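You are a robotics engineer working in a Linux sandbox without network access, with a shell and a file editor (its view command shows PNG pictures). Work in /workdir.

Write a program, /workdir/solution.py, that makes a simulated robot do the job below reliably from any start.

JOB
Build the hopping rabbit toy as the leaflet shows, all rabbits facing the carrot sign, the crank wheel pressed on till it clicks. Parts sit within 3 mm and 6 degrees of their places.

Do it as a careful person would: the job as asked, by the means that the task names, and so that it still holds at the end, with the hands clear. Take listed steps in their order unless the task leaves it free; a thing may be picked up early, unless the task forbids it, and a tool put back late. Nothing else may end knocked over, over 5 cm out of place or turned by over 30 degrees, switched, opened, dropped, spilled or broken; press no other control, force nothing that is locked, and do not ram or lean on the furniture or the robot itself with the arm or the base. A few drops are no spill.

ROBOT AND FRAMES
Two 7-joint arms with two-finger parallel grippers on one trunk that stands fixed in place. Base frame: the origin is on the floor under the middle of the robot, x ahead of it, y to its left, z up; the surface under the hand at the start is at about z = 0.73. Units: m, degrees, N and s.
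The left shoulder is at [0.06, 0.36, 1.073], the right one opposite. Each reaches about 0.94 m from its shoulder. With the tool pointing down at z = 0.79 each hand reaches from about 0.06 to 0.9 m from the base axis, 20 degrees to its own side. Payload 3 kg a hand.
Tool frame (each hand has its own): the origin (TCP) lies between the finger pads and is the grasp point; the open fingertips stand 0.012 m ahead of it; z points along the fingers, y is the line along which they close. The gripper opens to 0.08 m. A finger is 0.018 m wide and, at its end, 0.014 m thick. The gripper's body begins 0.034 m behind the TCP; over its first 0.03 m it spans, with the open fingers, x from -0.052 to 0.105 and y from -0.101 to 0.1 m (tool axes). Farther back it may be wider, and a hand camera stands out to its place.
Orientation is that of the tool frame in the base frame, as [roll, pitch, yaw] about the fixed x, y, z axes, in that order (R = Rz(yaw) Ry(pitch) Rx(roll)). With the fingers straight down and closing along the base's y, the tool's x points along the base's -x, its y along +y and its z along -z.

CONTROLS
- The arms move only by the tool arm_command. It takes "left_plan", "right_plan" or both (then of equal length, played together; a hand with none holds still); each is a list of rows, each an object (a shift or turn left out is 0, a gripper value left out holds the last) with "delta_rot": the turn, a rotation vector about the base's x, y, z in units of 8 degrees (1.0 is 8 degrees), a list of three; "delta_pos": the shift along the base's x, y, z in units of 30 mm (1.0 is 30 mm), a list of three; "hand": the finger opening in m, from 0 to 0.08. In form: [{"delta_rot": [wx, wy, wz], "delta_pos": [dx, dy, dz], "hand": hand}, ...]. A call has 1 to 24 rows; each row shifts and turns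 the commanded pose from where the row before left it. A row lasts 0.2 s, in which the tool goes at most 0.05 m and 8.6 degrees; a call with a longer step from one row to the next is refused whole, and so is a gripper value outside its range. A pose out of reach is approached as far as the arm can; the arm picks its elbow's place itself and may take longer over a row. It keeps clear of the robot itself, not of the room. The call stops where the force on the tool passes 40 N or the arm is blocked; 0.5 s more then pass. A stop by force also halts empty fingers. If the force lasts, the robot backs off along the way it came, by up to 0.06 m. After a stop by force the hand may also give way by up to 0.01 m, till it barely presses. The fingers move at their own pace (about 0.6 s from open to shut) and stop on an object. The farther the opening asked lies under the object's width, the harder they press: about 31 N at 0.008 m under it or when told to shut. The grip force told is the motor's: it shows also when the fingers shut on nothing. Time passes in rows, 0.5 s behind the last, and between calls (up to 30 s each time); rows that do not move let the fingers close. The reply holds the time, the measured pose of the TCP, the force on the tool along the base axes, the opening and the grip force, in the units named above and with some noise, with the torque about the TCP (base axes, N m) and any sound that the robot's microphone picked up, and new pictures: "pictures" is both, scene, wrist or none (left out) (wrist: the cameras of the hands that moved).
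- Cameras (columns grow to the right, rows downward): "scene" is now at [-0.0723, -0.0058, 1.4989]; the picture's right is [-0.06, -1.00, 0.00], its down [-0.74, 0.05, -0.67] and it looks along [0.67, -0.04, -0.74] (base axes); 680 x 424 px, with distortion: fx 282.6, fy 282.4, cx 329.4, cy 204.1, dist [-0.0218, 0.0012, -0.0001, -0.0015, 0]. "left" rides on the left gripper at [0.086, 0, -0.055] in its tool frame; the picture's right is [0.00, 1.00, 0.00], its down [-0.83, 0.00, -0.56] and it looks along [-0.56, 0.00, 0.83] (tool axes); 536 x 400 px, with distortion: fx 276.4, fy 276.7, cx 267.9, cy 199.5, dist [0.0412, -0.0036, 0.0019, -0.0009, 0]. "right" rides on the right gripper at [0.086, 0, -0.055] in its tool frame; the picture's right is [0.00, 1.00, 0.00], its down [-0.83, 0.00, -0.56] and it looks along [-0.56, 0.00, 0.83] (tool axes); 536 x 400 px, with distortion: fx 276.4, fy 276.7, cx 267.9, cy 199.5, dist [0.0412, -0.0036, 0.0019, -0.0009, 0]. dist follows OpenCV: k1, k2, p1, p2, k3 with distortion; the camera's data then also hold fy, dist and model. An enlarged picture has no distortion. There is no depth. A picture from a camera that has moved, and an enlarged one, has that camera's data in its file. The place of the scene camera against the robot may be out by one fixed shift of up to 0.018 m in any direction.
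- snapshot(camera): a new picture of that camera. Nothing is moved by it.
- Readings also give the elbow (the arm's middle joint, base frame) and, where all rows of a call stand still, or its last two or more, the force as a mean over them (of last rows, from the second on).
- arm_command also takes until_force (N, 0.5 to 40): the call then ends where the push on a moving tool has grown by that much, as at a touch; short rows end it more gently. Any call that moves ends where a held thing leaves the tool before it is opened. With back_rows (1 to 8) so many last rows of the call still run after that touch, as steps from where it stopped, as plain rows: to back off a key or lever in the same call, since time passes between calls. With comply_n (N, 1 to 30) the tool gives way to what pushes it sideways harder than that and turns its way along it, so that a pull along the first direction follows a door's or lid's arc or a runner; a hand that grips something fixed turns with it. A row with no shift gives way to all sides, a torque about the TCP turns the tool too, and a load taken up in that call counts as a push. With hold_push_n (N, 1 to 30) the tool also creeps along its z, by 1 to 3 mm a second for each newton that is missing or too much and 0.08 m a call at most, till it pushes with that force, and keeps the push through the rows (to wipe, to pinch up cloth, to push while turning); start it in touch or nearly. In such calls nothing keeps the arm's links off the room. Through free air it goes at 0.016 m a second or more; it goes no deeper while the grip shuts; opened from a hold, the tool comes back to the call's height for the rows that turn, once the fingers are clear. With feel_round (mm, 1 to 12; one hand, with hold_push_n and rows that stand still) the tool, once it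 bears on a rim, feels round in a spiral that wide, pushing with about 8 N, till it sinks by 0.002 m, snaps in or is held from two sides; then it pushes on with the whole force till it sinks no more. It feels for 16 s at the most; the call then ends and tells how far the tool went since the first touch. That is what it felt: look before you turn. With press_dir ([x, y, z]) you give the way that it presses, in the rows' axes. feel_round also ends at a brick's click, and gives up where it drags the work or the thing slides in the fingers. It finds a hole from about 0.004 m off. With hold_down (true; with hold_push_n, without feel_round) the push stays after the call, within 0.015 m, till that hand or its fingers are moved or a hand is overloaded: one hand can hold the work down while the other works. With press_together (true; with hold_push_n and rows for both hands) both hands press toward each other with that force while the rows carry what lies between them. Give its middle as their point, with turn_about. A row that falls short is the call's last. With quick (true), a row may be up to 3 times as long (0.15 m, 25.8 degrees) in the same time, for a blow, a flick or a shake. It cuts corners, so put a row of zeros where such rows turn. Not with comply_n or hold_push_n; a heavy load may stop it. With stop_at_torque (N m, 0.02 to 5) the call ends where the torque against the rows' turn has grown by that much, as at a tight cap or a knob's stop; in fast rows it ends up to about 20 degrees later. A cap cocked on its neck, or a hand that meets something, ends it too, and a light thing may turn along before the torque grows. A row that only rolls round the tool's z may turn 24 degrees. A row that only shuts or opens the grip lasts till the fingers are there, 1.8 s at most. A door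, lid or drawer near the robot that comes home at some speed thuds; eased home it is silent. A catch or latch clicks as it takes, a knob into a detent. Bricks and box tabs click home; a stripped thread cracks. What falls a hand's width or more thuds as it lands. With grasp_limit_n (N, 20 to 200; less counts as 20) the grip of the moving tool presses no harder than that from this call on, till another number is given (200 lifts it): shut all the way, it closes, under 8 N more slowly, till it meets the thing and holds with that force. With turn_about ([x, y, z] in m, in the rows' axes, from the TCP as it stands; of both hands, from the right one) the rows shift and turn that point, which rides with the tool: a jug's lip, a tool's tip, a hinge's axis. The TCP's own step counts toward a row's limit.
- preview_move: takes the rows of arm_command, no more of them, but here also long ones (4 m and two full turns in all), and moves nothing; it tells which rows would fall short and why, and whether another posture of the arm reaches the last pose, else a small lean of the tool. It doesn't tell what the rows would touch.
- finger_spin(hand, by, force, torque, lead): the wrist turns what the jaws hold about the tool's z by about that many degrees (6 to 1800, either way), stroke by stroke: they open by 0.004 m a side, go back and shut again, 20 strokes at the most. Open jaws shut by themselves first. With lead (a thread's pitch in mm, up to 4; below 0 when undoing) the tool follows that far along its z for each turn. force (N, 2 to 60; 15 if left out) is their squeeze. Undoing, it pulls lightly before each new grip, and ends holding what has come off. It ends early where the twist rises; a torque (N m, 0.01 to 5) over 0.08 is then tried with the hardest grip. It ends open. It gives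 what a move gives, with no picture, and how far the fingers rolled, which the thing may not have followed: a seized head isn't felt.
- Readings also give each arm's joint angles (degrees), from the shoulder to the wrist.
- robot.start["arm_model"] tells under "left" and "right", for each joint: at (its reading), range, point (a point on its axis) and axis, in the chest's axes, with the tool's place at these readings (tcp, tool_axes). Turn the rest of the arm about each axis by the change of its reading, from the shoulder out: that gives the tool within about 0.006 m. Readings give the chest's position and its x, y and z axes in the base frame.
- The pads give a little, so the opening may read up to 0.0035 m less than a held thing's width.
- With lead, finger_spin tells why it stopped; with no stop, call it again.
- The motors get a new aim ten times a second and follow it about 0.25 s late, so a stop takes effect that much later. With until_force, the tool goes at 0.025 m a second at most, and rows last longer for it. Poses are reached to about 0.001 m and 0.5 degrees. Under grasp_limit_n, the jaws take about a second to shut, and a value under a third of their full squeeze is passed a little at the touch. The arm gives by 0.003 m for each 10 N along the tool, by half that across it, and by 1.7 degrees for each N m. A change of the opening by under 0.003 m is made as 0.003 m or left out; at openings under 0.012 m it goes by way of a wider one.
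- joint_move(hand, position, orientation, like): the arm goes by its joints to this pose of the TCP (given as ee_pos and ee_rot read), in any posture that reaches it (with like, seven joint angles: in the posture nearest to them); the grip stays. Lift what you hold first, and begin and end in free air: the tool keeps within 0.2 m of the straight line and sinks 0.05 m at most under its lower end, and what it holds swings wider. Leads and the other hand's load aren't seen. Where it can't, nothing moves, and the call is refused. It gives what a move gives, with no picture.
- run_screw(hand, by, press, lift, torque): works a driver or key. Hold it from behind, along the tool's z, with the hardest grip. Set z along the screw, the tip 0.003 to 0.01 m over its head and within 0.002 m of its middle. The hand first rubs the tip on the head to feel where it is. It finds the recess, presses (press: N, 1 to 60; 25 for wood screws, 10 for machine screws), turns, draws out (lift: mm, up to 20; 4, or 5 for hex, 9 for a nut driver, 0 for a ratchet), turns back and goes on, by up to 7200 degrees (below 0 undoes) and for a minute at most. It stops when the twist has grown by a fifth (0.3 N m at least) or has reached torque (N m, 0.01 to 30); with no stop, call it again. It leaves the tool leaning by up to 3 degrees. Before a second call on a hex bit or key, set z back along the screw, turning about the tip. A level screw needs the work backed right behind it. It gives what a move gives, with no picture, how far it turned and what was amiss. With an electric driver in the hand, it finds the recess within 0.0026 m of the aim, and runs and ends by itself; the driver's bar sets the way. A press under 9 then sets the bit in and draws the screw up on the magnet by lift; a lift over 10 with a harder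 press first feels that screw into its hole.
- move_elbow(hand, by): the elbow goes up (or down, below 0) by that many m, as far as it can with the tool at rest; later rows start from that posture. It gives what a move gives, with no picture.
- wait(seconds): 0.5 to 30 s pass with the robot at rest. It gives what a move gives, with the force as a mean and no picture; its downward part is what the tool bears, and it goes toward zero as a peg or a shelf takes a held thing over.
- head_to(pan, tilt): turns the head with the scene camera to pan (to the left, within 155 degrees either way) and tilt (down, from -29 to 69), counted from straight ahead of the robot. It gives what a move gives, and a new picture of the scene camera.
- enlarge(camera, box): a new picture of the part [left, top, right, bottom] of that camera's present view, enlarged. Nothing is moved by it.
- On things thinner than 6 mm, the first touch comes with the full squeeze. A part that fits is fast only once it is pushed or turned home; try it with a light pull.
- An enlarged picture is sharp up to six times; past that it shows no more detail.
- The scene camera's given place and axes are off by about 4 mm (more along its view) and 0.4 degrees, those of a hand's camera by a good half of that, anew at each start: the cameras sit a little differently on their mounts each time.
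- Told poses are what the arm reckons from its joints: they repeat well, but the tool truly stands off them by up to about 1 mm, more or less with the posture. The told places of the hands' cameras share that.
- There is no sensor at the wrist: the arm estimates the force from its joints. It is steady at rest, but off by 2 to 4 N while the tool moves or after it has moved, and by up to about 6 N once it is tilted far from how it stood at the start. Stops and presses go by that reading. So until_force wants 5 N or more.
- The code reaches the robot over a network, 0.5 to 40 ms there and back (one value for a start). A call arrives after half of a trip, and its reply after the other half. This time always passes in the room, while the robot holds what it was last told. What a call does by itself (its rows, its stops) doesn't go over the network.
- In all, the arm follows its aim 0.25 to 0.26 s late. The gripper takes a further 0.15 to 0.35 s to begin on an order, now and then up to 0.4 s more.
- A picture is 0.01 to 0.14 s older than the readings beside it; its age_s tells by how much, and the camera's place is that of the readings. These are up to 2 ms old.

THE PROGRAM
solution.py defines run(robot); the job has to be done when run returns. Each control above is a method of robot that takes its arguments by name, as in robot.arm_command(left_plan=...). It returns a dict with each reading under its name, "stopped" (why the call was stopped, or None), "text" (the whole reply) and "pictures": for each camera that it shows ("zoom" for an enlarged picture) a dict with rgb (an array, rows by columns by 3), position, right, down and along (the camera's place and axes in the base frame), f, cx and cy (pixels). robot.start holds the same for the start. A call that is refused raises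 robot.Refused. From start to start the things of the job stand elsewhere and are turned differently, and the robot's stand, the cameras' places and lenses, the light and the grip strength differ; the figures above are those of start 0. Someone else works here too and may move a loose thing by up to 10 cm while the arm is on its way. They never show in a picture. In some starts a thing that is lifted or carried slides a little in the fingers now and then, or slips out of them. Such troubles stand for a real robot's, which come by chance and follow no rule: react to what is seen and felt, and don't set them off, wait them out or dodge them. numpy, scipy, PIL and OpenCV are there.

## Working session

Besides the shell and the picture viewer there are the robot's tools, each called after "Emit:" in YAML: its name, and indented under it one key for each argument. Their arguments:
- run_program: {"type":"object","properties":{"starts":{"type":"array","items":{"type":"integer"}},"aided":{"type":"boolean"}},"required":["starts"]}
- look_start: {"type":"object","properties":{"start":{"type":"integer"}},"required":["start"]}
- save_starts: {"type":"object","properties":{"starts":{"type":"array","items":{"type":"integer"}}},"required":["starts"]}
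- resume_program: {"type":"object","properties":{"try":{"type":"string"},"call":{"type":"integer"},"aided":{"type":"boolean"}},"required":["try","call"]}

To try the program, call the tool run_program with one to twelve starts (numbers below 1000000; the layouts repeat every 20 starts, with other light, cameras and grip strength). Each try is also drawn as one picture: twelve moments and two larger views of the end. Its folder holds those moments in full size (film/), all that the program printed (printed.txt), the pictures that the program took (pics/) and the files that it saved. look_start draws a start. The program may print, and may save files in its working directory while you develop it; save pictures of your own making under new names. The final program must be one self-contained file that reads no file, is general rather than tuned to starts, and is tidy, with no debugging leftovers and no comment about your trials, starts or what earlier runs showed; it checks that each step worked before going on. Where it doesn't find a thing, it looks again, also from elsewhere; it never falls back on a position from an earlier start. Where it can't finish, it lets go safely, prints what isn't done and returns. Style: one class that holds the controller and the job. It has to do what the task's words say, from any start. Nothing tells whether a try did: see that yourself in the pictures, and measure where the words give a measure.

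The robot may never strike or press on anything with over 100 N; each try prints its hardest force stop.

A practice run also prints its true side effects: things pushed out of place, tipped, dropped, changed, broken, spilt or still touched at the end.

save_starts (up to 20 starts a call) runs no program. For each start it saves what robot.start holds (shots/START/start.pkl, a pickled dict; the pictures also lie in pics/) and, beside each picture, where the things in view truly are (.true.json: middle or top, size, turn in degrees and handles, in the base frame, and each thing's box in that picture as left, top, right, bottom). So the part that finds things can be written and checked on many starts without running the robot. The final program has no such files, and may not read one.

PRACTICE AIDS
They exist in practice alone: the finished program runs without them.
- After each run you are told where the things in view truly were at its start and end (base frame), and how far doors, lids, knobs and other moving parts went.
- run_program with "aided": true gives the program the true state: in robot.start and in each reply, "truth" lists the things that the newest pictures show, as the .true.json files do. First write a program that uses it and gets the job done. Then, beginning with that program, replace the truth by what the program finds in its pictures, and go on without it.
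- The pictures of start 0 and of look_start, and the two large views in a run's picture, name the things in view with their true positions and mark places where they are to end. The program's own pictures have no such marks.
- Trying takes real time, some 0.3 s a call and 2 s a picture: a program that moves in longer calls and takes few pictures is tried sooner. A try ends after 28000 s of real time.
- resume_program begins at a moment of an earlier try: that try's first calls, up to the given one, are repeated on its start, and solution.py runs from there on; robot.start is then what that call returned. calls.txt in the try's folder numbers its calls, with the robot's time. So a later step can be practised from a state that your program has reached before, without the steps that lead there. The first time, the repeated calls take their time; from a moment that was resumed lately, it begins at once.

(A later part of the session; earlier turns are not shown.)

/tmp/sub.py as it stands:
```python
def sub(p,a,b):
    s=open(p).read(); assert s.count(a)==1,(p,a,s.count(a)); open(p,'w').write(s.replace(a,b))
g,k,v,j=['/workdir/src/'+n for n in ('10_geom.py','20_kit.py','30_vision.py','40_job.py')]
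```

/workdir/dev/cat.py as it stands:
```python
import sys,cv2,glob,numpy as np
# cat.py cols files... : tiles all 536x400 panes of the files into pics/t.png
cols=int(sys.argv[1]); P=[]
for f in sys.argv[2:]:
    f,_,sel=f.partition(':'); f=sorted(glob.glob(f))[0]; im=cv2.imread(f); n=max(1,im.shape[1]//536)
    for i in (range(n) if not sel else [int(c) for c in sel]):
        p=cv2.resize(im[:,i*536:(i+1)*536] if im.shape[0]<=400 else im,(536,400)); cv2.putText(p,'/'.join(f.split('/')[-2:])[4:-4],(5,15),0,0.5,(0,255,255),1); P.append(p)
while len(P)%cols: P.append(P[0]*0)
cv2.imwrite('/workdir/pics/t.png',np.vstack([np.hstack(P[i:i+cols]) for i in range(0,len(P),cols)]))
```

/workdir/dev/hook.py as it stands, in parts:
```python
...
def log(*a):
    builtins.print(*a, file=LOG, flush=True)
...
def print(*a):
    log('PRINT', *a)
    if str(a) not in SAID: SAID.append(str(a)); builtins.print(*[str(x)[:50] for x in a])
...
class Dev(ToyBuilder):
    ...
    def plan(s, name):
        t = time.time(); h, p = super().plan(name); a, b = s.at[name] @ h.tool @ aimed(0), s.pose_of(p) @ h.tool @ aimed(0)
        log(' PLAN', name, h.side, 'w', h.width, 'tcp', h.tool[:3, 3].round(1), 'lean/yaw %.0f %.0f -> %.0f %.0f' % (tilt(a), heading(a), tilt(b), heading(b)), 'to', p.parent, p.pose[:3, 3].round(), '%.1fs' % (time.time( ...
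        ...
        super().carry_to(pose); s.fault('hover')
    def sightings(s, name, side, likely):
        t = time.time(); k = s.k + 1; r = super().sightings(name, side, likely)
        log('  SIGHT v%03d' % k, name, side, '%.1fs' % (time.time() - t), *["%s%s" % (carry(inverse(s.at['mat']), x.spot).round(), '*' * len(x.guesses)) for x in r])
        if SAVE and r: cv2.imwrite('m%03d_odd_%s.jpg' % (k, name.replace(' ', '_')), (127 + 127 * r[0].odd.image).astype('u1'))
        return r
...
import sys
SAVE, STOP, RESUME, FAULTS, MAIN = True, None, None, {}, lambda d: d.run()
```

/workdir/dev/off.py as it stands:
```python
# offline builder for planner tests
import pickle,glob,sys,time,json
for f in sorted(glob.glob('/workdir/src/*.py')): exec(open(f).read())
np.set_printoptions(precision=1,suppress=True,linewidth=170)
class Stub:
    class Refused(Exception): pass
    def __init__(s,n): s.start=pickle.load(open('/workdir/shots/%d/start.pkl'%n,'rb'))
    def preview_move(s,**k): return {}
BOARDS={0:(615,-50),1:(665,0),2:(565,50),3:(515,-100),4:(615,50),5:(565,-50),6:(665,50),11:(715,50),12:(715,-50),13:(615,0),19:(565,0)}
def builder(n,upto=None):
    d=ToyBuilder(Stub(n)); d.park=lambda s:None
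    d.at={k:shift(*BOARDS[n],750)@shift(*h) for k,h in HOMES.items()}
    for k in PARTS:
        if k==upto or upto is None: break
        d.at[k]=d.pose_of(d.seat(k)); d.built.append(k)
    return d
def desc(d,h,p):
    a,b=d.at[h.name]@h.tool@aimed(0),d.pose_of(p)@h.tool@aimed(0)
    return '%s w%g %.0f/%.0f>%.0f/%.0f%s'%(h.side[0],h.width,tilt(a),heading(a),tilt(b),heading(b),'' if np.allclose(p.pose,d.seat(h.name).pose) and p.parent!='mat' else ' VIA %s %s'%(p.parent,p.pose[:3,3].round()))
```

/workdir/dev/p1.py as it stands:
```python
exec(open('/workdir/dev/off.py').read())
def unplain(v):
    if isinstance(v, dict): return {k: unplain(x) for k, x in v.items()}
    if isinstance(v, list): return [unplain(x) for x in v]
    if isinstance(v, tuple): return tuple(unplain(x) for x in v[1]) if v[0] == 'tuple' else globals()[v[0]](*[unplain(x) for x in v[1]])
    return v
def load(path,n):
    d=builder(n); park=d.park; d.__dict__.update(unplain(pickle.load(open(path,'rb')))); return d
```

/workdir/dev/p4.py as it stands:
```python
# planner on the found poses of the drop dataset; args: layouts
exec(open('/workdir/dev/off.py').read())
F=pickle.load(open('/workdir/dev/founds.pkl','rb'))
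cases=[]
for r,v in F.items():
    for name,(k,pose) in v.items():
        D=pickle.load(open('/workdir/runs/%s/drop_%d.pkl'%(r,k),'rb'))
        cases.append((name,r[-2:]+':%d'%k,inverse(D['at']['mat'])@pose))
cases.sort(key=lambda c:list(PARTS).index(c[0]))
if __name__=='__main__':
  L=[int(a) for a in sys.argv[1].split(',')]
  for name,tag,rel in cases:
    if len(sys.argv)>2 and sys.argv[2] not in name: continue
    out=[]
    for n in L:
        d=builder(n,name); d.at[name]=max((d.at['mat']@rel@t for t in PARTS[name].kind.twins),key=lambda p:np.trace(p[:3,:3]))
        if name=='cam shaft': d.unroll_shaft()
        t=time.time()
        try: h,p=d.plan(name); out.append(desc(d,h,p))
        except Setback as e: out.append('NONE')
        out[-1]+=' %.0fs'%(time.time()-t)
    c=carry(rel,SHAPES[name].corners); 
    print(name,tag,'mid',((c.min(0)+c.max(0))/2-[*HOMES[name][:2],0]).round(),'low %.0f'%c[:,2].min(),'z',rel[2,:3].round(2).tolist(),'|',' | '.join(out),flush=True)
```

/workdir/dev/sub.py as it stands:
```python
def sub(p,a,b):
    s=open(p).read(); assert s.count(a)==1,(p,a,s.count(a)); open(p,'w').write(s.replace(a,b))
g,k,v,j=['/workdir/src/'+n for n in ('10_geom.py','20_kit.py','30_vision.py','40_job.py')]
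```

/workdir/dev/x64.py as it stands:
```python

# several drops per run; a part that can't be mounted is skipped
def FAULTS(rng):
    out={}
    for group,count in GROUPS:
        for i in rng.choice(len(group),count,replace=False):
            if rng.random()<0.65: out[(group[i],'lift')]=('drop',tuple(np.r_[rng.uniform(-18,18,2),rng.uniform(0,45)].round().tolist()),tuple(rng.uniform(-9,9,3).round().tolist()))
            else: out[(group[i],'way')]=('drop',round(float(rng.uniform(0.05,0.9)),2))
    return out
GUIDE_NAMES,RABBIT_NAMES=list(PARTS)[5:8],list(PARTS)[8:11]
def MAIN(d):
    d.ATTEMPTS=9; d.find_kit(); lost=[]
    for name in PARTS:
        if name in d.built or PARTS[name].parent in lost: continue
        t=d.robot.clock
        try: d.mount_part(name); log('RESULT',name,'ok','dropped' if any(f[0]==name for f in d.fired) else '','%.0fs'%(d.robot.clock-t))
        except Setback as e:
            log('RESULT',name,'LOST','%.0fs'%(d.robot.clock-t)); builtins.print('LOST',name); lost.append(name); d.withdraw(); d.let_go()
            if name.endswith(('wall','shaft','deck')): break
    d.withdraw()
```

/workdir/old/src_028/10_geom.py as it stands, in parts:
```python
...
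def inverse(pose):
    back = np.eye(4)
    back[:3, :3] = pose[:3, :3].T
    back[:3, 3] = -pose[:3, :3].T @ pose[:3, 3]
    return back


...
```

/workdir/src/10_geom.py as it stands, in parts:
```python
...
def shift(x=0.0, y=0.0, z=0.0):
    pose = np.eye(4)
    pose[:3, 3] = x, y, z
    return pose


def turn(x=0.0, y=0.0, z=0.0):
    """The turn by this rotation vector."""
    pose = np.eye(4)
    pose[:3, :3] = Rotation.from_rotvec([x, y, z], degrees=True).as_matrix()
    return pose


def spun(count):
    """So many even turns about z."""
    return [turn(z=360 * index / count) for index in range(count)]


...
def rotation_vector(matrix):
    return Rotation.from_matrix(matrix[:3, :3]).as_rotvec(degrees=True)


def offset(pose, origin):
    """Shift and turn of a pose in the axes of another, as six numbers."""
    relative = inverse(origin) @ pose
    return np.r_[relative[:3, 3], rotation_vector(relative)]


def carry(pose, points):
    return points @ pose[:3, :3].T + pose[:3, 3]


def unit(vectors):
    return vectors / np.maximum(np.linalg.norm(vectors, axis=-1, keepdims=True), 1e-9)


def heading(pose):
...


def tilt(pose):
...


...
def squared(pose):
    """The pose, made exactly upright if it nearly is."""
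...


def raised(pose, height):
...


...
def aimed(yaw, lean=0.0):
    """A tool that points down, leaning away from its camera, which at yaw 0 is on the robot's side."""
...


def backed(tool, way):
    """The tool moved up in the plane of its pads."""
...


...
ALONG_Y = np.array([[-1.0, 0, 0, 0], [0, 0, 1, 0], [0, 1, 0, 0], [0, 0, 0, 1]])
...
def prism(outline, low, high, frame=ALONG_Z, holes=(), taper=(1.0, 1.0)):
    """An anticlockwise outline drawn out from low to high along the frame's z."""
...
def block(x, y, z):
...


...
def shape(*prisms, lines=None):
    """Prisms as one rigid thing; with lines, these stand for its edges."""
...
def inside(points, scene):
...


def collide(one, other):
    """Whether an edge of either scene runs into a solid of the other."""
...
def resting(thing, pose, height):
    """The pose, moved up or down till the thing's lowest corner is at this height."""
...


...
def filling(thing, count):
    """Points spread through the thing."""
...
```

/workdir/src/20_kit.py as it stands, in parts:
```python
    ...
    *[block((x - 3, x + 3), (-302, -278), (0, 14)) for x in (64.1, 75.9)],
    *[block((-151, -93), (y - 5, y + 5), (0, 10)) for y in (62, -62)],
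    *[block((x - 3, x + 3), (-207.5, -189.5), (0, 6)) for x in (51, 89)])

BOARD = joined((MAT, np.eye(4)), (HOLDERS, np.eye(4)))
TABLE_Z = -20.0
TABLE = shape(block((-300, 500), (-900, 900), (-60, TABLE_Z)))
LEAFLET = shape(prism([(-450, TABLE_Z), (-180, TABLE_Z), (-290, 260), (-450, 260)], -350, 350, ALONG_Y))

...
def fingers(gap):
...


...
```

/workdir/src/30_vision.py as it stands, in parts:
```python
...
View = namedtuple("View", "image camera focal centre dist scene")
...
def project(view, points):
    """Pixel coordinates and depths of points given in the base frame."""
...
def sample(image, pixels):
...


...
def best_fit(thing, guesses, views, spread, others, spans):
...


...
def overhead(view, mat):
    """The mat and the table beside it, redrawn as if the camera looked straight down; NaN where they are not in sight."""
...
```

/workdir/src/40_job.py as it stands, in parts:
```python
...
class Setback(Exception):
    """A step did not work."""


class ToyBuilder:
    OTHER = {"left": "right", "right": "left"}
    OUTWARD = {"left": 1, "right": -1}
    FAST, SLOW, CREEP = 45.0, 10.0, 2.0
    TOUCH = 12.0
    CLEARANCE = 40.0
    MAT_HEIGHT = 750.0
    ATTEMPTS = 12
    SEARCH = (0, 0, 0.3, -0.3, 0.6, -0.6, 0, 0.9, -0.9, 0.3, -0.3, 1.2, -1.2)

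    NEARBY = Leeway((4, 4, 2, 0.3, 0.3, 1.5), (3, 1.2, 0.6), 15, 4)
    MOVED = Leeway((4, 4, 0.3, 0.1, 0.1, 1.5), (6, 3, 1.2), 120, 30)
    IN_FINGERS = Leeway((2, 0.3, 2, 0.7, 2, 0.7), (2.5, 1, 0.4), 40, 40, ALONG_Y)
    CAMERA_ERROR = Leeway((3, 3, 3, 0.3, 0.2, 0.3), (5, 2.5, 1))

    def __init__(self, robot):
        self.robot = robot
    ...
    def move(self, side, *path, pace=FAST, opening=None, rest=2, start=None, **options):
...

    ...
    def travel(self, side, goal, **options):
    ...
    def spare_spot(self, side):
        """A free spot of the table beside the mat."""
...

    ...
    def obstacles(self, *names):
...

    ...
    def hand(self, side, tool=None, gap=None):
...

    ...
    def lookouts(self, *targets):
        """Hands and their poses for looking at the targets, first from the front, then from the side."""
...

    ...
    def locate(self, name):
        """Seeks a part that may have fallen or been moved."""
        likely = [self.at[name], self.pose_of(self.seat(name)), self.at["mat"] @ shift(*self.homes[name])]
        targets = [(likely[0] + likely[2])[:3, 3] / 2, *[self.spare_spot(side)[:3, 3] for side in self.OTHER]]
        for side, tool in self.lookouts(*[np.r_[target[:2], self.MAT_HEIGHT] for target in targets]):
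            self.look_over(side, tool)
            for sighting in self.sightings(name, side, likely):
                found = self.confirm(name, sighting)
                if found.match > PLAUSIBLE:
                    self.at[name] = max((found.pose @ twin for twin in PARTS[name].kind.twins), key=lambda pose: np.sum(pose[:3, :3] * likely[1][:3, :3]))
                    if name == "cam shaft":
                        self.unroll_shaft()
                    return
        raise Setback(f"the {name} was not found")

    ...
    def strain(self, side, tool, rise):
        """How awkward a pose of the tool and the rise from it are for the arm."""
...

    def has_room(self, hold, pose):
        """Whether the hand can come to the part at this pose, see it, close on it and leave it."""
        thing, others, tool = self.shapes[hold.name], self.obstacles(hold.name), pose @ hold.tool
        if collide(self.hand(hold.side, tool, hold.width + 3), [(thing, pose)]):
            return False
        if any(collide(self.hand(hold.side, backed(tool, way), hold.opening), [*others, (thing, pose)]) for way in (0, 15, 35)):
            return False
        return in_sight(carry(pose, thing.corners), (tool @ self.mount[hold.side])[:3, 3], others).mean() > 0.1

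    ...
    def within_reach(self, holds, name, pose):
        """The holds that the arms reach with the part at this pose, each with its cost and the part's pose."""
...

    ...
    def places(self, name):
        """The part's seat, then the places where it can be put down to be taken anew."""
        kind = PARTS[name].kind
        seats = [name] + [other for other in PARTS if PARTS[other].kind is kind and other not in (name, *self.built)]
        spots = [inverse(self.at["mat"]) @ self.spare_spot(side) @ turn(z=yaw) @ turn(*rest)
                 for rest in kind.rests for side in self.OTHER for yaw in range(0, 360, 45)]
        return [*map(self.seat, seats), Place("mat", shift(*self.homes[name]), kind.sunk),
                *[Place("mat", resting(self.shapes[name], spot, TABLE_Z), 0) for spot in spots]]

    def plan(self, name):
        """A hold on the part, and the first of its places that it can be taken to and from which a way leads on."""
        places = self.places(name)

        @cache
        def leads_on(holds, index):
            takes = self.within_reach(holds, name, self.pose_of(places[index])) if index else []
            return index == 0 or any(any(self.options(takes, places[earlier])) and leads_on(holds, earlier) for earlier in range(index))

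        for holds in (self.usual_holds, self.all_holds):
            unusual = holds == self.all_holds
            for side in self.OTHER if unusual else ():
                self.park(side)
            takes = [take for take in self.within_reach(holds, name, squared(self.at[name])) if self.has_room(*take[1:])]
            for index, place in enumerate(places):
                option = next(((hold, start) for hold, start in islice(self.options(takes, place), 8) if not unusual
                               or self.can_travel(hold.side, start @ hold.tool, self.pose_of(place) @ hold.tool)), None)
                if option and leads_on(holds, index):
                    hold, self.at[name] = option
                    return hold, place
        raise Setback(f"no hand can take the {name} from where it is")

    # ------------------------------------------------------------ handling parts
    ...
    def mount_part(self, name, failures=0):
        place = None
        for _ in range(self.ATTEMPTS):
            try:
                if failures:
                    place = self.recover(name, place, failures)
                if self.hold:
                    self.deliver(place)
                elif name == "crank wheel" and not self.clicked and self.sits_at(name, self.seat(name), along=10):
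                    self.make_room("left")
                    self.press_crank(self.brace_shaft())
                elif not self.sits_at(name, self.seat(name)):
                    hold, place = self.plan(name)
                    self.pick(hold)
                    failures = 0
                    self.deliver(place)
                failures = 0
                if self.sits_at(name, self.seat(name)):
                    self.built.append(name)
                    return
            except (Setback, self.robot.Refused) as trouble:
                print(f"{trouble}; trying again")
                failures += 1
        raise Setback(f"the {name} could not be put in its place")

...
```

View /workdir/pics/t.png

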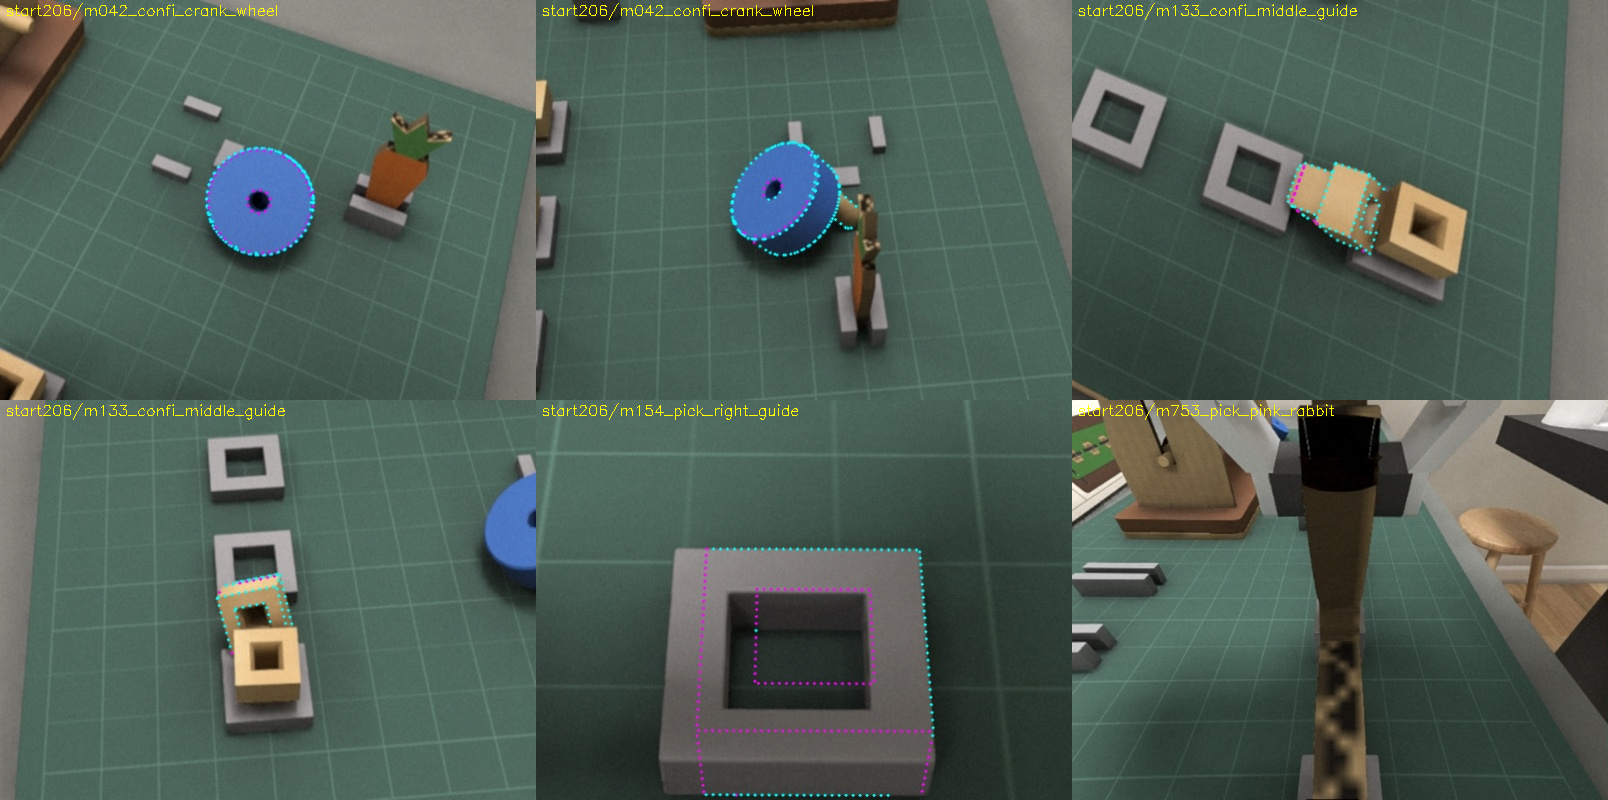

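```bash
cd /workdir && R=runs/045_start206; python dev/cat.py 3 "$R/m147_confi*:1" "$R/m148_pick*:0" "$R/m149_pick*:0" "$R/m150__held*:0" "$R/m155_urvey_mat*" "$R/m156_right*"
```

```text
(no output)
```

View /workdir/pics/t.png

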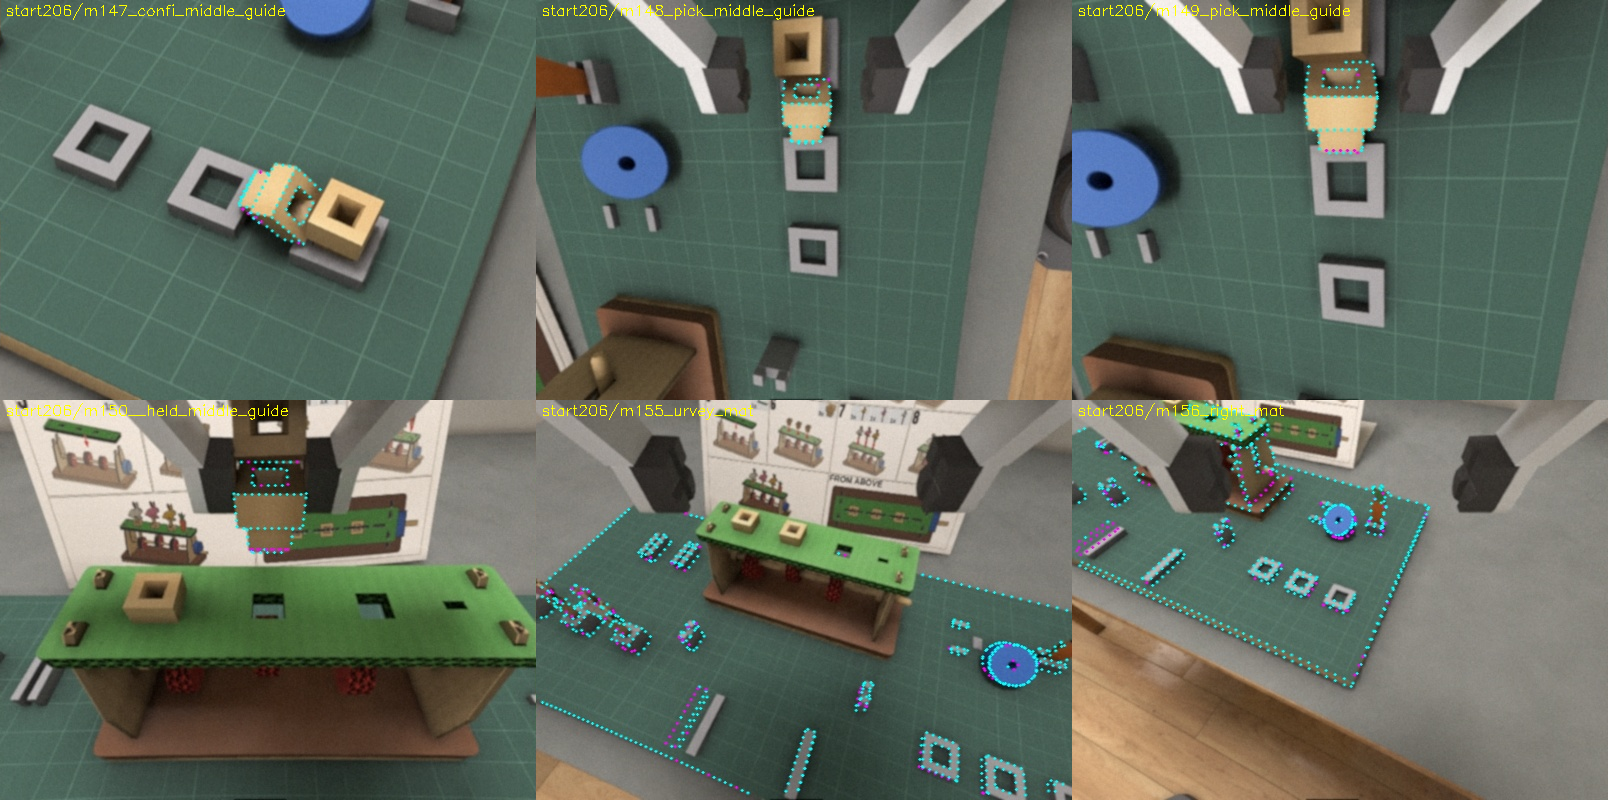

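```bash
cd /workdir && cat > dev/p8.py <<'E'
# why no hold in a saved state: args state, layout, name
exec(open('/workdir/dev/p1.py').read())
from collections import Counter
def why(d,name):
    pose=squared(d.at[name]); C=Counter(); ok=[]; thing=d.shapes[name]
    for cost,h,start in d.within_reach(d.all_holds,name,pose):
        tool=start@h.tool
        if collide(d.hand(h.side,tool,h.width+3),[(thing,start)]): C['self']+=1; continue
        hit=[(n,i) for n,o in [('table',(TABLE,d.at['mat'])),('leaf',(LEAFLET,d.at['mat'])),*[(k,(d.shapes[k],d.at[k])) for k in d.at]] for i in range(3) if any(collide([d.hand(h.side,backed(tool,w),h.opening)[i]],[o]) for w in (0,15,35))]
        if hit: C['+'.join('%s/%s'%(n,'HFW'[i]) for n,i in hit)]+=1; continue
        if not d.has_room(h,start): C['sight']+=1; continue
        ok.append('%s w%g %.0f/%.0f'%(h.side[0],h.width,tilt(tool@aimed(0)),heading(tool@aimed(0))))
    print(name,offset(pose,d.at['mat']),C.most_common(12),len(ok),ok[::max(1,len(ok)//6)])
if __name__=='__main__':
    d=load(sys.argv[1],int(sys.argv[2])); why(d,sys.argv[3])
E
timeout 280 python dev/p8.py runs/045_start206/state_138.pkl 6 'crank wheel' & timeout 280 python dev/p8.py runs/045_start200/state_2122.pkl 0 'carrot sign'; wait; R=runs/045_start200; python dev/cat.py 2 "$R/m043_confi*" "$R/m872_confi*"
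```

```text
carrot sign [ 160.5 -141.2    4.9  -19.5  -71.6  -14.5] [('self', 54), ('mat/H+plinth/H+right wall/H+cam shaft/H+crank wheel/H+deck/H+right guide/H+yellow rabbit/H', 20), ('plinth/H+right wall/H+cam shaft/H+crank wheel/H+deck/H+right guide/H+yellow rabbit/H', 16), ('right wall/H+crank wheel/H+deck/H+right guide/H+yellow rabbit/H', 12), ('right wall/H+crank wheel/H+deck/H', 10), ('right wall/H+cam shaft/H+crank wheel/H+deck/H+right guide/H+yellow rabbit/H', 10), ('right wall/H+deck/H', 8), ('right wall/H+deck/H+yellow rabbit/H', 8), ('right wall/H+crank wheel/H+deck/H+yellow rabbit/H', 6), ('right wall/H', 2), ('sight', 2), ('right wall/H+cam shaft/H+crank wheel/H+deck/H+deck/W+right guide/H+yellow rabbit/H', 2)] 0 []
crank wheel [  38.9 -242.6   26.4   93.4  -94.1  -50.1] [('mat/H+mat/F+left guide/H', 99), ('mat/H+mat/F+left guide/H+middle guide/H', 82), ('mat/H+mat/F+right guide/H', 81), ('mat/H+mat/F+middle guide/H+right guide/H', 70), ('mat/H+mat/F+middle guide/H', 44), ('mat/H+mat/F+left guide/H+right guide/H', 43), ('mat/F+carrot sign/H', 39), ('mat/F', 37), ('carrot sign/H', 34), ('mat/H+mat/F+carrot sign/H', 30), ('mat/H+mat/F', 24), ('carrot sign/H+carrot sign/F', 20)] 37 ['r w43 12/-0', 'l w43 27/-1', 'l w43 27/14', 'l w43 28/28', 'r w43 10/-13', 'r w43 14/-14', 'r w43 27/-15']
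```

View /workdir/pics/t.png

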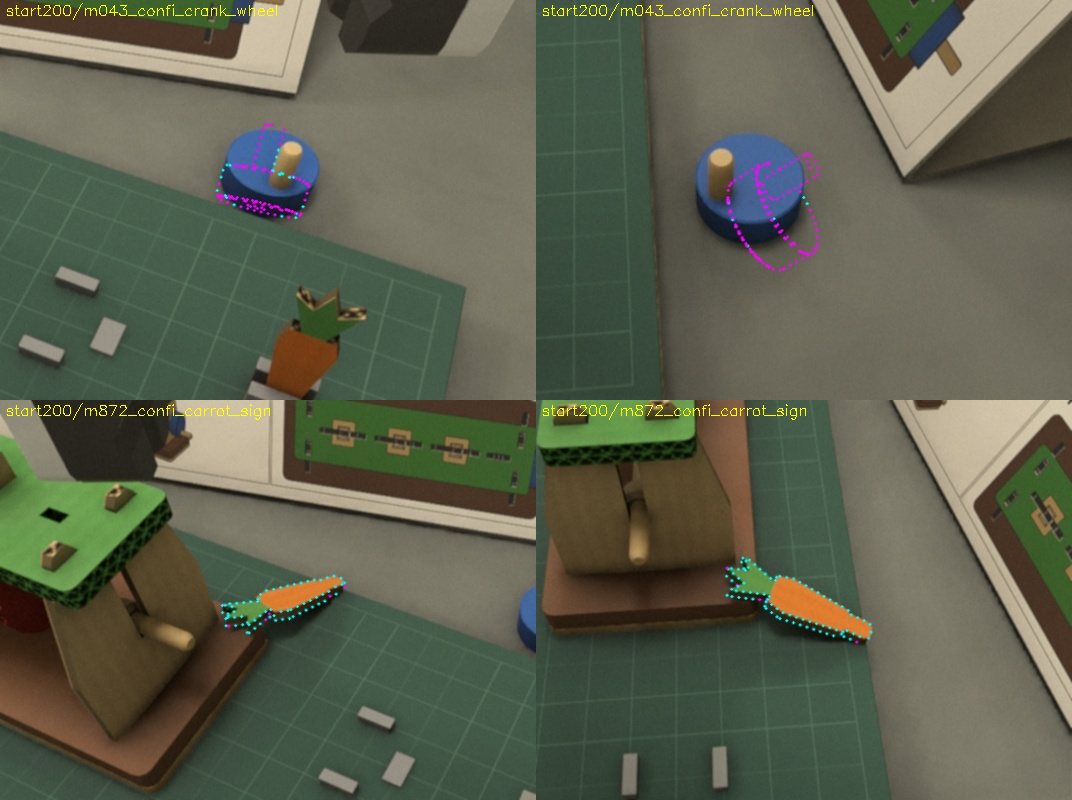

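```bash
cd /workdir && grep -h CONFIRM runs/045_start20*/log.txt | grep -o 'match [0-9.]*' | sort | uniq -c | awk '{printf "%s:%s ",$3,$1}'; echo; grep -h CONFIRM runs/045_start206/log.txt | grep -E 'match 0\.(2|3)' | cut -c1-140 | head; cat > /tmp/h.py <<'E'
exec(open('/workdir/dev/off.py').read())
def views(f):
    D=pickle.load(open(f,'rb')); return D,[View(i.astype('f4'),c,fo,ce,di,()) for i,c,fo,ce,di in D['views']]
for k in (155,156,169,176):
    D,V=views('/workdir/runs/045_start206/v%03d.pkl'%k); mat=D['at']['mat']
    for nm,t,gs in (('rail',shape(block((-29,29),(-5,5),(0,10))),[(-122,y,0) for y in (40,45,50)]),('rail',shape(block((-29,29),(-5,5),(0,10))),[(-122,-62,0)]),('pad',shape(block((-5,5),(-7,7),(0,3))),[(70,y,0) for y in (-216,-220,-224)])):
        F=best_fit(t,[mat@shift(*g) for g in gs],V[:1],(3,3,.1,.1,.1,.1),(),(4,2,1)); print(k,nm,offset(F.pose,mat)[:3],'%.2f'%F.match)
D,V=views('/workdir/runs/045_start200/v043.pkl'); mat=D['at']['mat']
D,V=views('/workdir/runs/045_start200/v872.pkl')
o=overhead(V[0],D['at']['mat']); 
D,V=views('/workdir/runs/045_start200/v045.pkl'); o=overhead(V[-1],D['at']['mat']); 
x,y=np.meshgrid(np.arange(40,100,.15),np.arange(-180,-240,-.15)); im=sample(V[-1].image,project(V[-1],carry(D['at']['mat'],np.dstack([x,y,0*x+3])))[0]); cv2.imwrite('/workdir/pics/t.png',im[...,::-1]*1.5)
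E
python /tmp/h.py
```

```text
0.00:89 0.01:21 0.02:13 0.03:9 0.04:14 0.05:11 0.06:12 0.07:12 0.08:11 0.09:17 0.10:11 0.11:15 0.12:5 0.13:9 0.14:5 0.15:7 0.16:8 0.17:9 0.18:5 0.19:3 0.20:2 0.21:3 0.22:1 0.23:2 0.24:1 0.25:1 0.28:1 0.29:1 0.33:1 0.44:1 0.45:1 0.46:2 0.47:1 0.48:2 0.49:2 0.54:2 0.55:2 0.57:6 0.58:2 0.59:3 0.60:3 0.61:1 0.62:2 0.63:4 0.64:2 0.69:1 0.77:1 
  CONFIRM v133 middle guide 11.9s match 0.33 [ -68.25 -256.82    8.4    55.19  -14.58    4.55] true [-1.1 -1.7  3.3]
  CONFIRM v208 right guide 13.5s match 0.21 [-109.4    40.19    3.39   21.41  -70.67  -75.51] true [-181.6  -17.5  -97.7]
  CONFIRM v264 right guide 12.9s match 0.24 [ 193.88  -94.03   44.68   11.05 -135.05    2.36] true [  38.2 -104.1   23.4]
  CONFIRM v285 right guide 12.0s match 0.20 [-129.87   61.38    6.08    3.95  101.31 -144.43] true [-189.7  -17.2  -96.1]
  CONFIRM v432 right guide 15.1s match 0.21 [-126.61   63.19   11.47   54.46  -54.56   77.26] true [-186.5  -15.6  -90.8]
  CONFIRM v507 right guide 11.2s match 0.22 [-139.14   61.18    6.13   55.84  -51.91   73.88] true [-199.1  -17.1  -96. ]
  CONFIRM v563 right guide 15.3s match 0.25 [ 198.41  -96.     44.24  105.36 -109.57  -26.76] true [  44.9 -105.7   21.6]
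  CONFIRM v582 right guide 12.7s match 0.28 [-119.14   63.14   10.99   53.17   56.41  -80.31] true [-178.8  -15.6  -91.2]
  CONFIRM v729 right guide 17.1s match 0.29 [-134.34   64.39   12.05   73.09   -0.11    0.08] true [-194.1  -14.   -90.8]
155 rail [-122.2   40.2    0. ] 0.81
155 rail [-122.4  -61.6    0. ] 0.86
155 pad [  70.9 -216.9    0. ] 0.43
156 rail [-121.9   40.1    0. ] 0.80
156 rail [-121.9  -62.1   -0. ] 0.83
156 pad [  69.9 -219.9   -0. ] 0.27
169 rail [-122.   40.    0.] 0.00
169 rail [-122.  -62.    0.] 0.00
169 pad [  70. -216.    0.] 0.00
176 rail [-122.   40.    0.] 0.00
176 rail [-122.  -62.    0.] 0.00
176 pad [  69.8 -224.    -0. ] 0.18[ WARN:0@0.672] global loadsave.cpp:1063 imwrite_ Unsupported depth image for selected encoder is fallbacked to CV_8U.
```

View /workdir/pics/t.png

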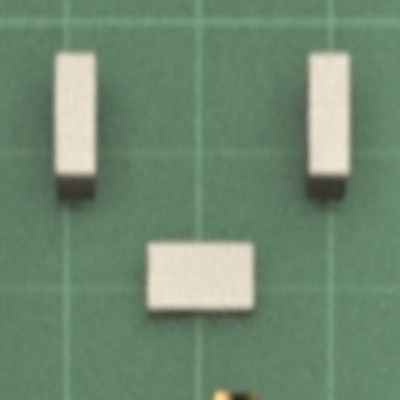

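```bash
cd /workdir && python - <<'E'
exec(open('/workdir/dev/sub.py').read())
sub(k,"for y in (62, -62)],","for y in (40, -62)],")
sub(k,"(0, 6)) for x in (51, 89)])","(0, 6)) for x in (51, 89)],\n    block((62, 78), (-226.5, -216.5), (0, 3)))")
sub(k,"prism([(-450, TABLE_Z), (-180, TABLE_Z), (-290, 260), (-450, 260)], -350, 350, ALONG_Y)","prism([(-450, 30), (-205, 30), (-300, 260), (-450, 260)], -350, 350, ALONG_Y)")
sub(j,'''    """A step did not work."""

''','''    """A step did not work."""


class Lost(Exception):
    """A part is nowhere to be seen."""

''')
sub(j,"    ATTEMPTS = 12\n","    ATTEMPTS = 14\n")
sub(j,"for side, tool in self.lookouts(*[np.r_[target[:2], self.MAT_HEIGHT] for target in targets]):","for side, tool in 2 * list(self.lookouts(*[np.r_[target[:2], self.MAT_HEIGHT] for target in targets])):")
sub(j,'raise Setback(f"the {name} was not found")','raise Lost(f"the {name} was not found")')
sub(j,'''            except (Setback, self.robot.Refused) as trouble:
                print(trouble)
        missing''','''            except (Setback, Lost, self.robot.Refused) as trouble:
                print(trouble)
        missing''')
sub(j,'''        if collide(self.hand(hold.side, tool, hold.width + 3), [(thing, pose)]):
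            return False
''','''        if collide(self.hand(hold.side, tool, hold.width + 3), [(thing, pose)]) or collide([(fingers(hold.width - 3), tool)], others):
            return False
''')
sub(j,'''        spots = [inverse(self.at["mat"]) @ self.spare_spot(side) @ turn(z=yaw) @ turn(*rest)
                 for rest in kind.rests for side in self.OTHER for yaw in range(0, 360, 45)]
''','''        spots = [inverse(self.at["mat"]) @ self.spare_spot(side) @ yaw @ turn(*rest)
                 for rest in (*kind.rests, rotation_vector(self.at[name])) for side in self.OTHER for yaw in spun(8)]
''')
sub(j,'''        raise Setback(f"no hand can take the {name} from where it is")
''','''        self.push_aside(name)
        raise Setback(f"no hand can take the {name} from where it was")

    def push_strokes(self, name, way):
        """Hands and the ends of their strokes, lowest first, that push the part this way and touch nothing else."""
        part, others = [(self.shapes[name], self.at[name])], self.obstacles(name)
        points = carry(self.at[name], filling(self.shapes[name], 300))
        middle, along = points.mean(0), unit(way)
        in_line = np.abs(np.cross(points - middle, along)[:, 2]) < 18
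        behind = middle + along * (((points[in_line] - middle) @ along).min(initial=0) - 24)
        heights = np.arange(points[:, 2].min() - 3, points[:, 2].max(), 1.5)
        for height, lean, yaw, side in product(heights, (0, 20, -20, 40), (0, 45, -45, 90, -90), self.OTHER):
            start = resting(fingers(0), shift(*behind) @ aimed(yaw, lean), height)
            stroke = [shift(*share * (way + 12 * along)) @ start for share in np.linspace(0, 1, 5)]
            if (self.strain(side, start, 45) + self.strain(side, stroke[-1], 45) < np.inf
                    and not any(collide(self.hand(side, raised(tool, -1.5), 1), others) for tool in stroke)
                    and not any(collide(self.hand(side, raised(start, rise), 1), others + part) for rise in (0, 15, 35))
                    and any(collide([(fingers(0), raised(tool, 1.5))], part) for tool in stroke)):
                yield side, start, stroke[-1]

    def push_aside(self, name):
        """Pushes a part with the shut fingertips to where there is room to take it."""
        points, mat = carry(self.at[name], filling(self.shapes[name], 300)), self.at["mat"]
        depth = carry(inverse(mat), points.mean(0))[0]
        for direction in self.random.permutation(spun(12)):
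            way = 50 * (mat @ direction)[:3, 0]
            if (abs(depth + 50 * direction[0, 0]) < max(abs(depth) + 1, 140)
                    and not any(inside(points + share * way + [0, 0, 4], self.obstacles(name)).any() for share in (0.3, 0.6, 1))
                    and any(self.has_room(*take[1:]) for take in self.within_reach(self.all_holds, name, shift(*way) @ self.at[name]))):
                for side, start, end in self.push_strokes(name, way):
                    self.travel(side, raised(start, 45), opening=0)
                    self.exits[side] = 0, 0, 45
                    self.move(side, raised(start, 35), start, end, pace=self.SLOW / 2, until_force=self.TOUCH)
                    self.at[name] = shift(*way) @ self.at[name]
                    return
''')
sub('/workdir/dev/x64.py',"        except Setback as e:","        except (Setback,Lost) as e:")
sub('/workdir/dev/x64.py',"if name.endswith(('wall','shaft','deck')): break","if name.endswith(('wall','shaft','deck')): break\n            if name in RABBIT_NAMES+GUIDE_NAMES: lost+=GUIDE_NAMES")
sub('/workdir/dev/hook.py',"    def sightings(s, name, side, likely):\n","""    def push_aside(s, name):
        t = time.time(); p = s.at[name]; super().push_aside(name); log(' PUSH', name, (s.at[name] - p)[:3, 3], '%.0fs' % (time.time() - t))
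    def locate(s, name):
        s.rounds = 0; super().locate(name)
    def sightings(s, name, side, likely):
        s.rounds += 1
        if s.rounds > ROUNDS: raise Lost('dev: enough')
""")
sub('/workdir/dev/hook.py',"SAVE, STOP, RESUME,","ROUNDS = 4\nSAVE, STOP, RESUME,")
E
cat > dev/p9.py <<'E'
exec(open('/workdir/dev/p1.py').read())
def go(d,name):
    d.random=np.random.default_rng(0); t=time.time()
    d.travel=lambda side,tool,**k:print('  push',side,offset(tool,d.at['mat'])[:3]-[0,0,45],'lean/yaw %.0f %.0f'%(tilt(tool@aimed(0)),heading(tool@aimed(0)))); d.move=lambda *a,**k:None; d.park=lambda s:None
    p=d.at[name]
    try: print(name,desc(d,*d.plan(name)),'%.0fs'%(time.time()-t))
    except Setback as e: print(e,(d.at[name]-p)[:3,3],'%.0fs'%(time.time()-t))
def old(path,n):
    d=load(path,n); d.shapes['mat']=BOARD; return d
if sys.argv[1]=='a':
    go(old('runs/045_start206/state_138.pkl',6),'crank wheel'); go(old('runs/045_start200/state_2122.pkl',0),'carrot sign')
    d=builder(0,'crank wheel'); d.at['crank wheel']=d.at['mat']@shift(200,-256,-20)@turn(z=40)@turn(x=-90); go(d,'crank wheel')
else:
    A=sys.argv; __name__='x'; exec(open('/workdir/dev/p4.py').read())
    for n,tag in ((0,'61:3'),(11,'61:3'),(11,'61:6')):
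        name,_,rel=[c for c in cases if c[1]==tag][0]; d=builder(n,name); d.at[name]=d.at['mat']@rel; go(d,name)
E
timeout 400 python dev/p9.py a > /tmp/a.txt 2>&1 & timeout 400 python dev/p9.py b > /tmp/b.txt 2>&1; wait; cat /tmp/a.txt /tmp/b.txt
```

```text
crank wheel l w43 28/28>28/28 VIA mat [-40. 490.   7.] 7s
no hand can take the carrot sign from where it was [0. 0. 0.] 5s
no hand can take the crank wheel from where it was [0. 0. 0.] 5s
Traceback (most recent call last):
  File "/workdir/dev/p9.py", line 14, in <module>
    A=sys.argv; __name__='x'; exec(open('/workdir/dev/p4.py').read())
                              ~~~~^^^^^^^^^^^^^^^^^^^^^^^^^^^^^^^^^^^
  File "<string>", line 8, in <module>
ValueError: matmul: Input operand 1 does not have enough dimensions (has 0, gufunc core with signature (n?,k),(k,m?)->(n?,m?) requires 1)
```

```bash
cd /workdir && sed -i "s/^        D=pickle.load(open('\/workdir\/runs\/%s\/drop/        if pose is None: continue\n&/" dev/p4.py && cat > /tmp/d.py <<'E'
__name__='x'; exec(open('/workdir/dev/p8.py').read())
d=builder(0,'crank wheel'); d.at['crank wheel']=d.at['mat']@shift(200,-256,-20)@turn(z=40)@turn(x=-90); why(d,'crank wheel')
d=load('runs/045_start200/state_2122.pkl',0); name='carrot sign'; d.shapes['mat']=BOARD
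points, mat = carry(d.at[name], filling(d.shapes[name], 300)), d.at["mat"]; print(points[:,2].min(),carry(inverse(mat), points.mean(0)), offset(d.at['crank wheel'],mat))
for i,dr in enumerate(spun(12)):
    way=50*(mat@dr)[:3,0]
    print(i*30,[int(inside(points+s*way+[0,0,4],d.obstacles(name)).sum()) for s in (.3,.6,1)],sum(d.has_room(*t[1:]) for t in d.within_reach(d.all_holds,name,shift(*way)@d.at[name])),bool(next(d.push_strokes(name,way),None)),flush=True)
E
timeout 500 python /tmp/d.py & timeout 400 python dev/p9.py b > /tmp/b.txt 2>&1; wait; cat /tmp/b.txt
```

```text
crank wheel [ 200.  -256.   -20.   -86.   -31.3   31.3] [('leaf/H+leaf/F+mat/F', 266), ('leaf/H+leaf/F', 147), ('leaf/H+leaf/F+mat/H+mat/F', 32), ('leaf/H+leaf/F+mat/H', 20), ('leaf/H+leaf/F+mat/H+carrot sign/H', 12), ('leaf/H+leaf/F+mat/F+right wall/W', 6), ('leaf/H+leaf/F+carrot sign/H', 6), ('leaf/H+leaf/F+mat/H+mat/F+right wall/H', 2), ('leaf/H+leaf/F+mat/H+mat/F+right wall/W', 2), ('leaf/H+leaf/F+mat/H+mat/F+carrot sign/H+carrot sign/W', 2), ('leaf/F+mat/H', 2), ('leaf/H+leaf/F+mat/H+right wall/H', 1)] 0 []
755.6905810565331 [ 128.4 -127.    15. ] [  59.4 -167.8   51.4    0.5    0.    -0.4]
0 [0, 0, 0] 0 False
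30 [0, 0, 0] 0 False
60 [0, 0, 0] 0 False
90 [2, 0, 0] 0 False
120 [5, 18, 0] 0 False
150 [1, 32, 94] 0 False
180 [0, 0, 0] 0 False
210 [0, 0, 0] 0 False
240 [0, 0, 0] 0 False
270 [0, 0, 0] 12 False
300 [0, 0, 0] 0 False
330 [0, 0, 0] 0 False
no hand can take the right wall from where it was [0. 0. 0.] 24s
no hand can take the right wall from where it was [0. 0. 0.] 23s
crank wheel r w43 7/87>7/87 VIA mat [ -40. -490.   10.] 3s
```

```bash
cd /workdir && cat > /tmp/d.py <<'E'
__name__='x'; exec(open('/workdir/dev/p8.py').read()); exec(open('/workdir/dev/p4.py').read())
name,_,rel=[c for c in cases if c[1]=='61:3'][0]; d=builder(0,name); d.at[name]=d.at['mat']@rel; why(d,name)
points, mat = carry(d.at[name], filling(d.shapes[name], 300)), d.at["mat"]; print(points[:,2].min(),carry(inverse(mat), points.mean(0)))
for i,dr in enumerate(spun(12)):
    way=50*(mat@dr)[:3,0]; t=time.time()
    s=next(d.push_strokes(name,way),None)
    print(i*30,[int(inside(points+s*way+[0,0,4],d.obstacles(name)).sum()) for s in (.3,.6,1)],sum(d.has_room(*t[1:]) for t in d.within_reach(d.all_holds,name,shift(*way)@d.at[name])),s and (s[0],offset(s[1],mat)[:3]),'%.0fs'%(time.time()-t),flush=True)
E
timeout 500 python /tmp/d.py; python dev/s2.py 61:3
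```

```text
right wall [ 69.4 190.5  15.3 -34.6   7.6  -2.7] [('self', 582), ('left wall/F', 533), ('left wall/F+pink rabbit/H', 22), ('left wall/F+yellow rabbit/H+pink rabbit/H', 16), ('leaf/H+left wall/F', 8), ('mat/H+left wall/H+left wall/F+yellow rabbit/H+pink rabbit/H', 6), ('left wall/H+left wall/F+pink rabbit/H', 4), ('mat/H+left wall/H+left wall/F+yellow rabbit/H+pink rabbit/H+white rabbit/H', 4), ('left wall/H+left wall/F+yellow rabbit/W+pink rabbit/W', 4), ('left wall/H+left wall/F+yellow rabbit/H+pink rabbit/H', 2), ('mat/H+left wall/F+yellow rabbit/H+pink rabbit/H+white rabbit/H', 2)] 0 []
765.2297037216506 [ 77.3 216.5  52.9]
0 [2, 2, 0] 74 ('left', array([  9.3, 216.5,  66.2])) 5s
30 [10, 8, 11] 314 ('left', array([ 17.2, 181.8,  78.2])) 9s
60 [16, 19, 16] 442 ('left', array([ 47.7, 165.3,  34.7])) 8s
90 [20, 26, 27] 435 ('left', array([ 77.3, 166.7,  37.7])) 9s
120 [28, 19, 24] 437 ('left', array([105.3, 168. ,  36.2])) 9s
150 [19, 16, 9] 407 ('left', array([131.8, 185.1,  69.4])) 10s
180 [7, 0, 2] 115 ('left', array([138. , 216.5,  79.7])) 8s
210 [1, 0, 0] 453 ('left', array([132.1, 248.1, 103.7])) 14s
240 [0, 0, 0] 419 None 15s
270 [0, 0, 0] 423 None 15s
300 [0, 0, 0] 440 None 14s
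330 [1, 0, 0] 316 None 10s
61:3 wall spot 0/1 ev 0.49 miss 1 3+2s | 
```

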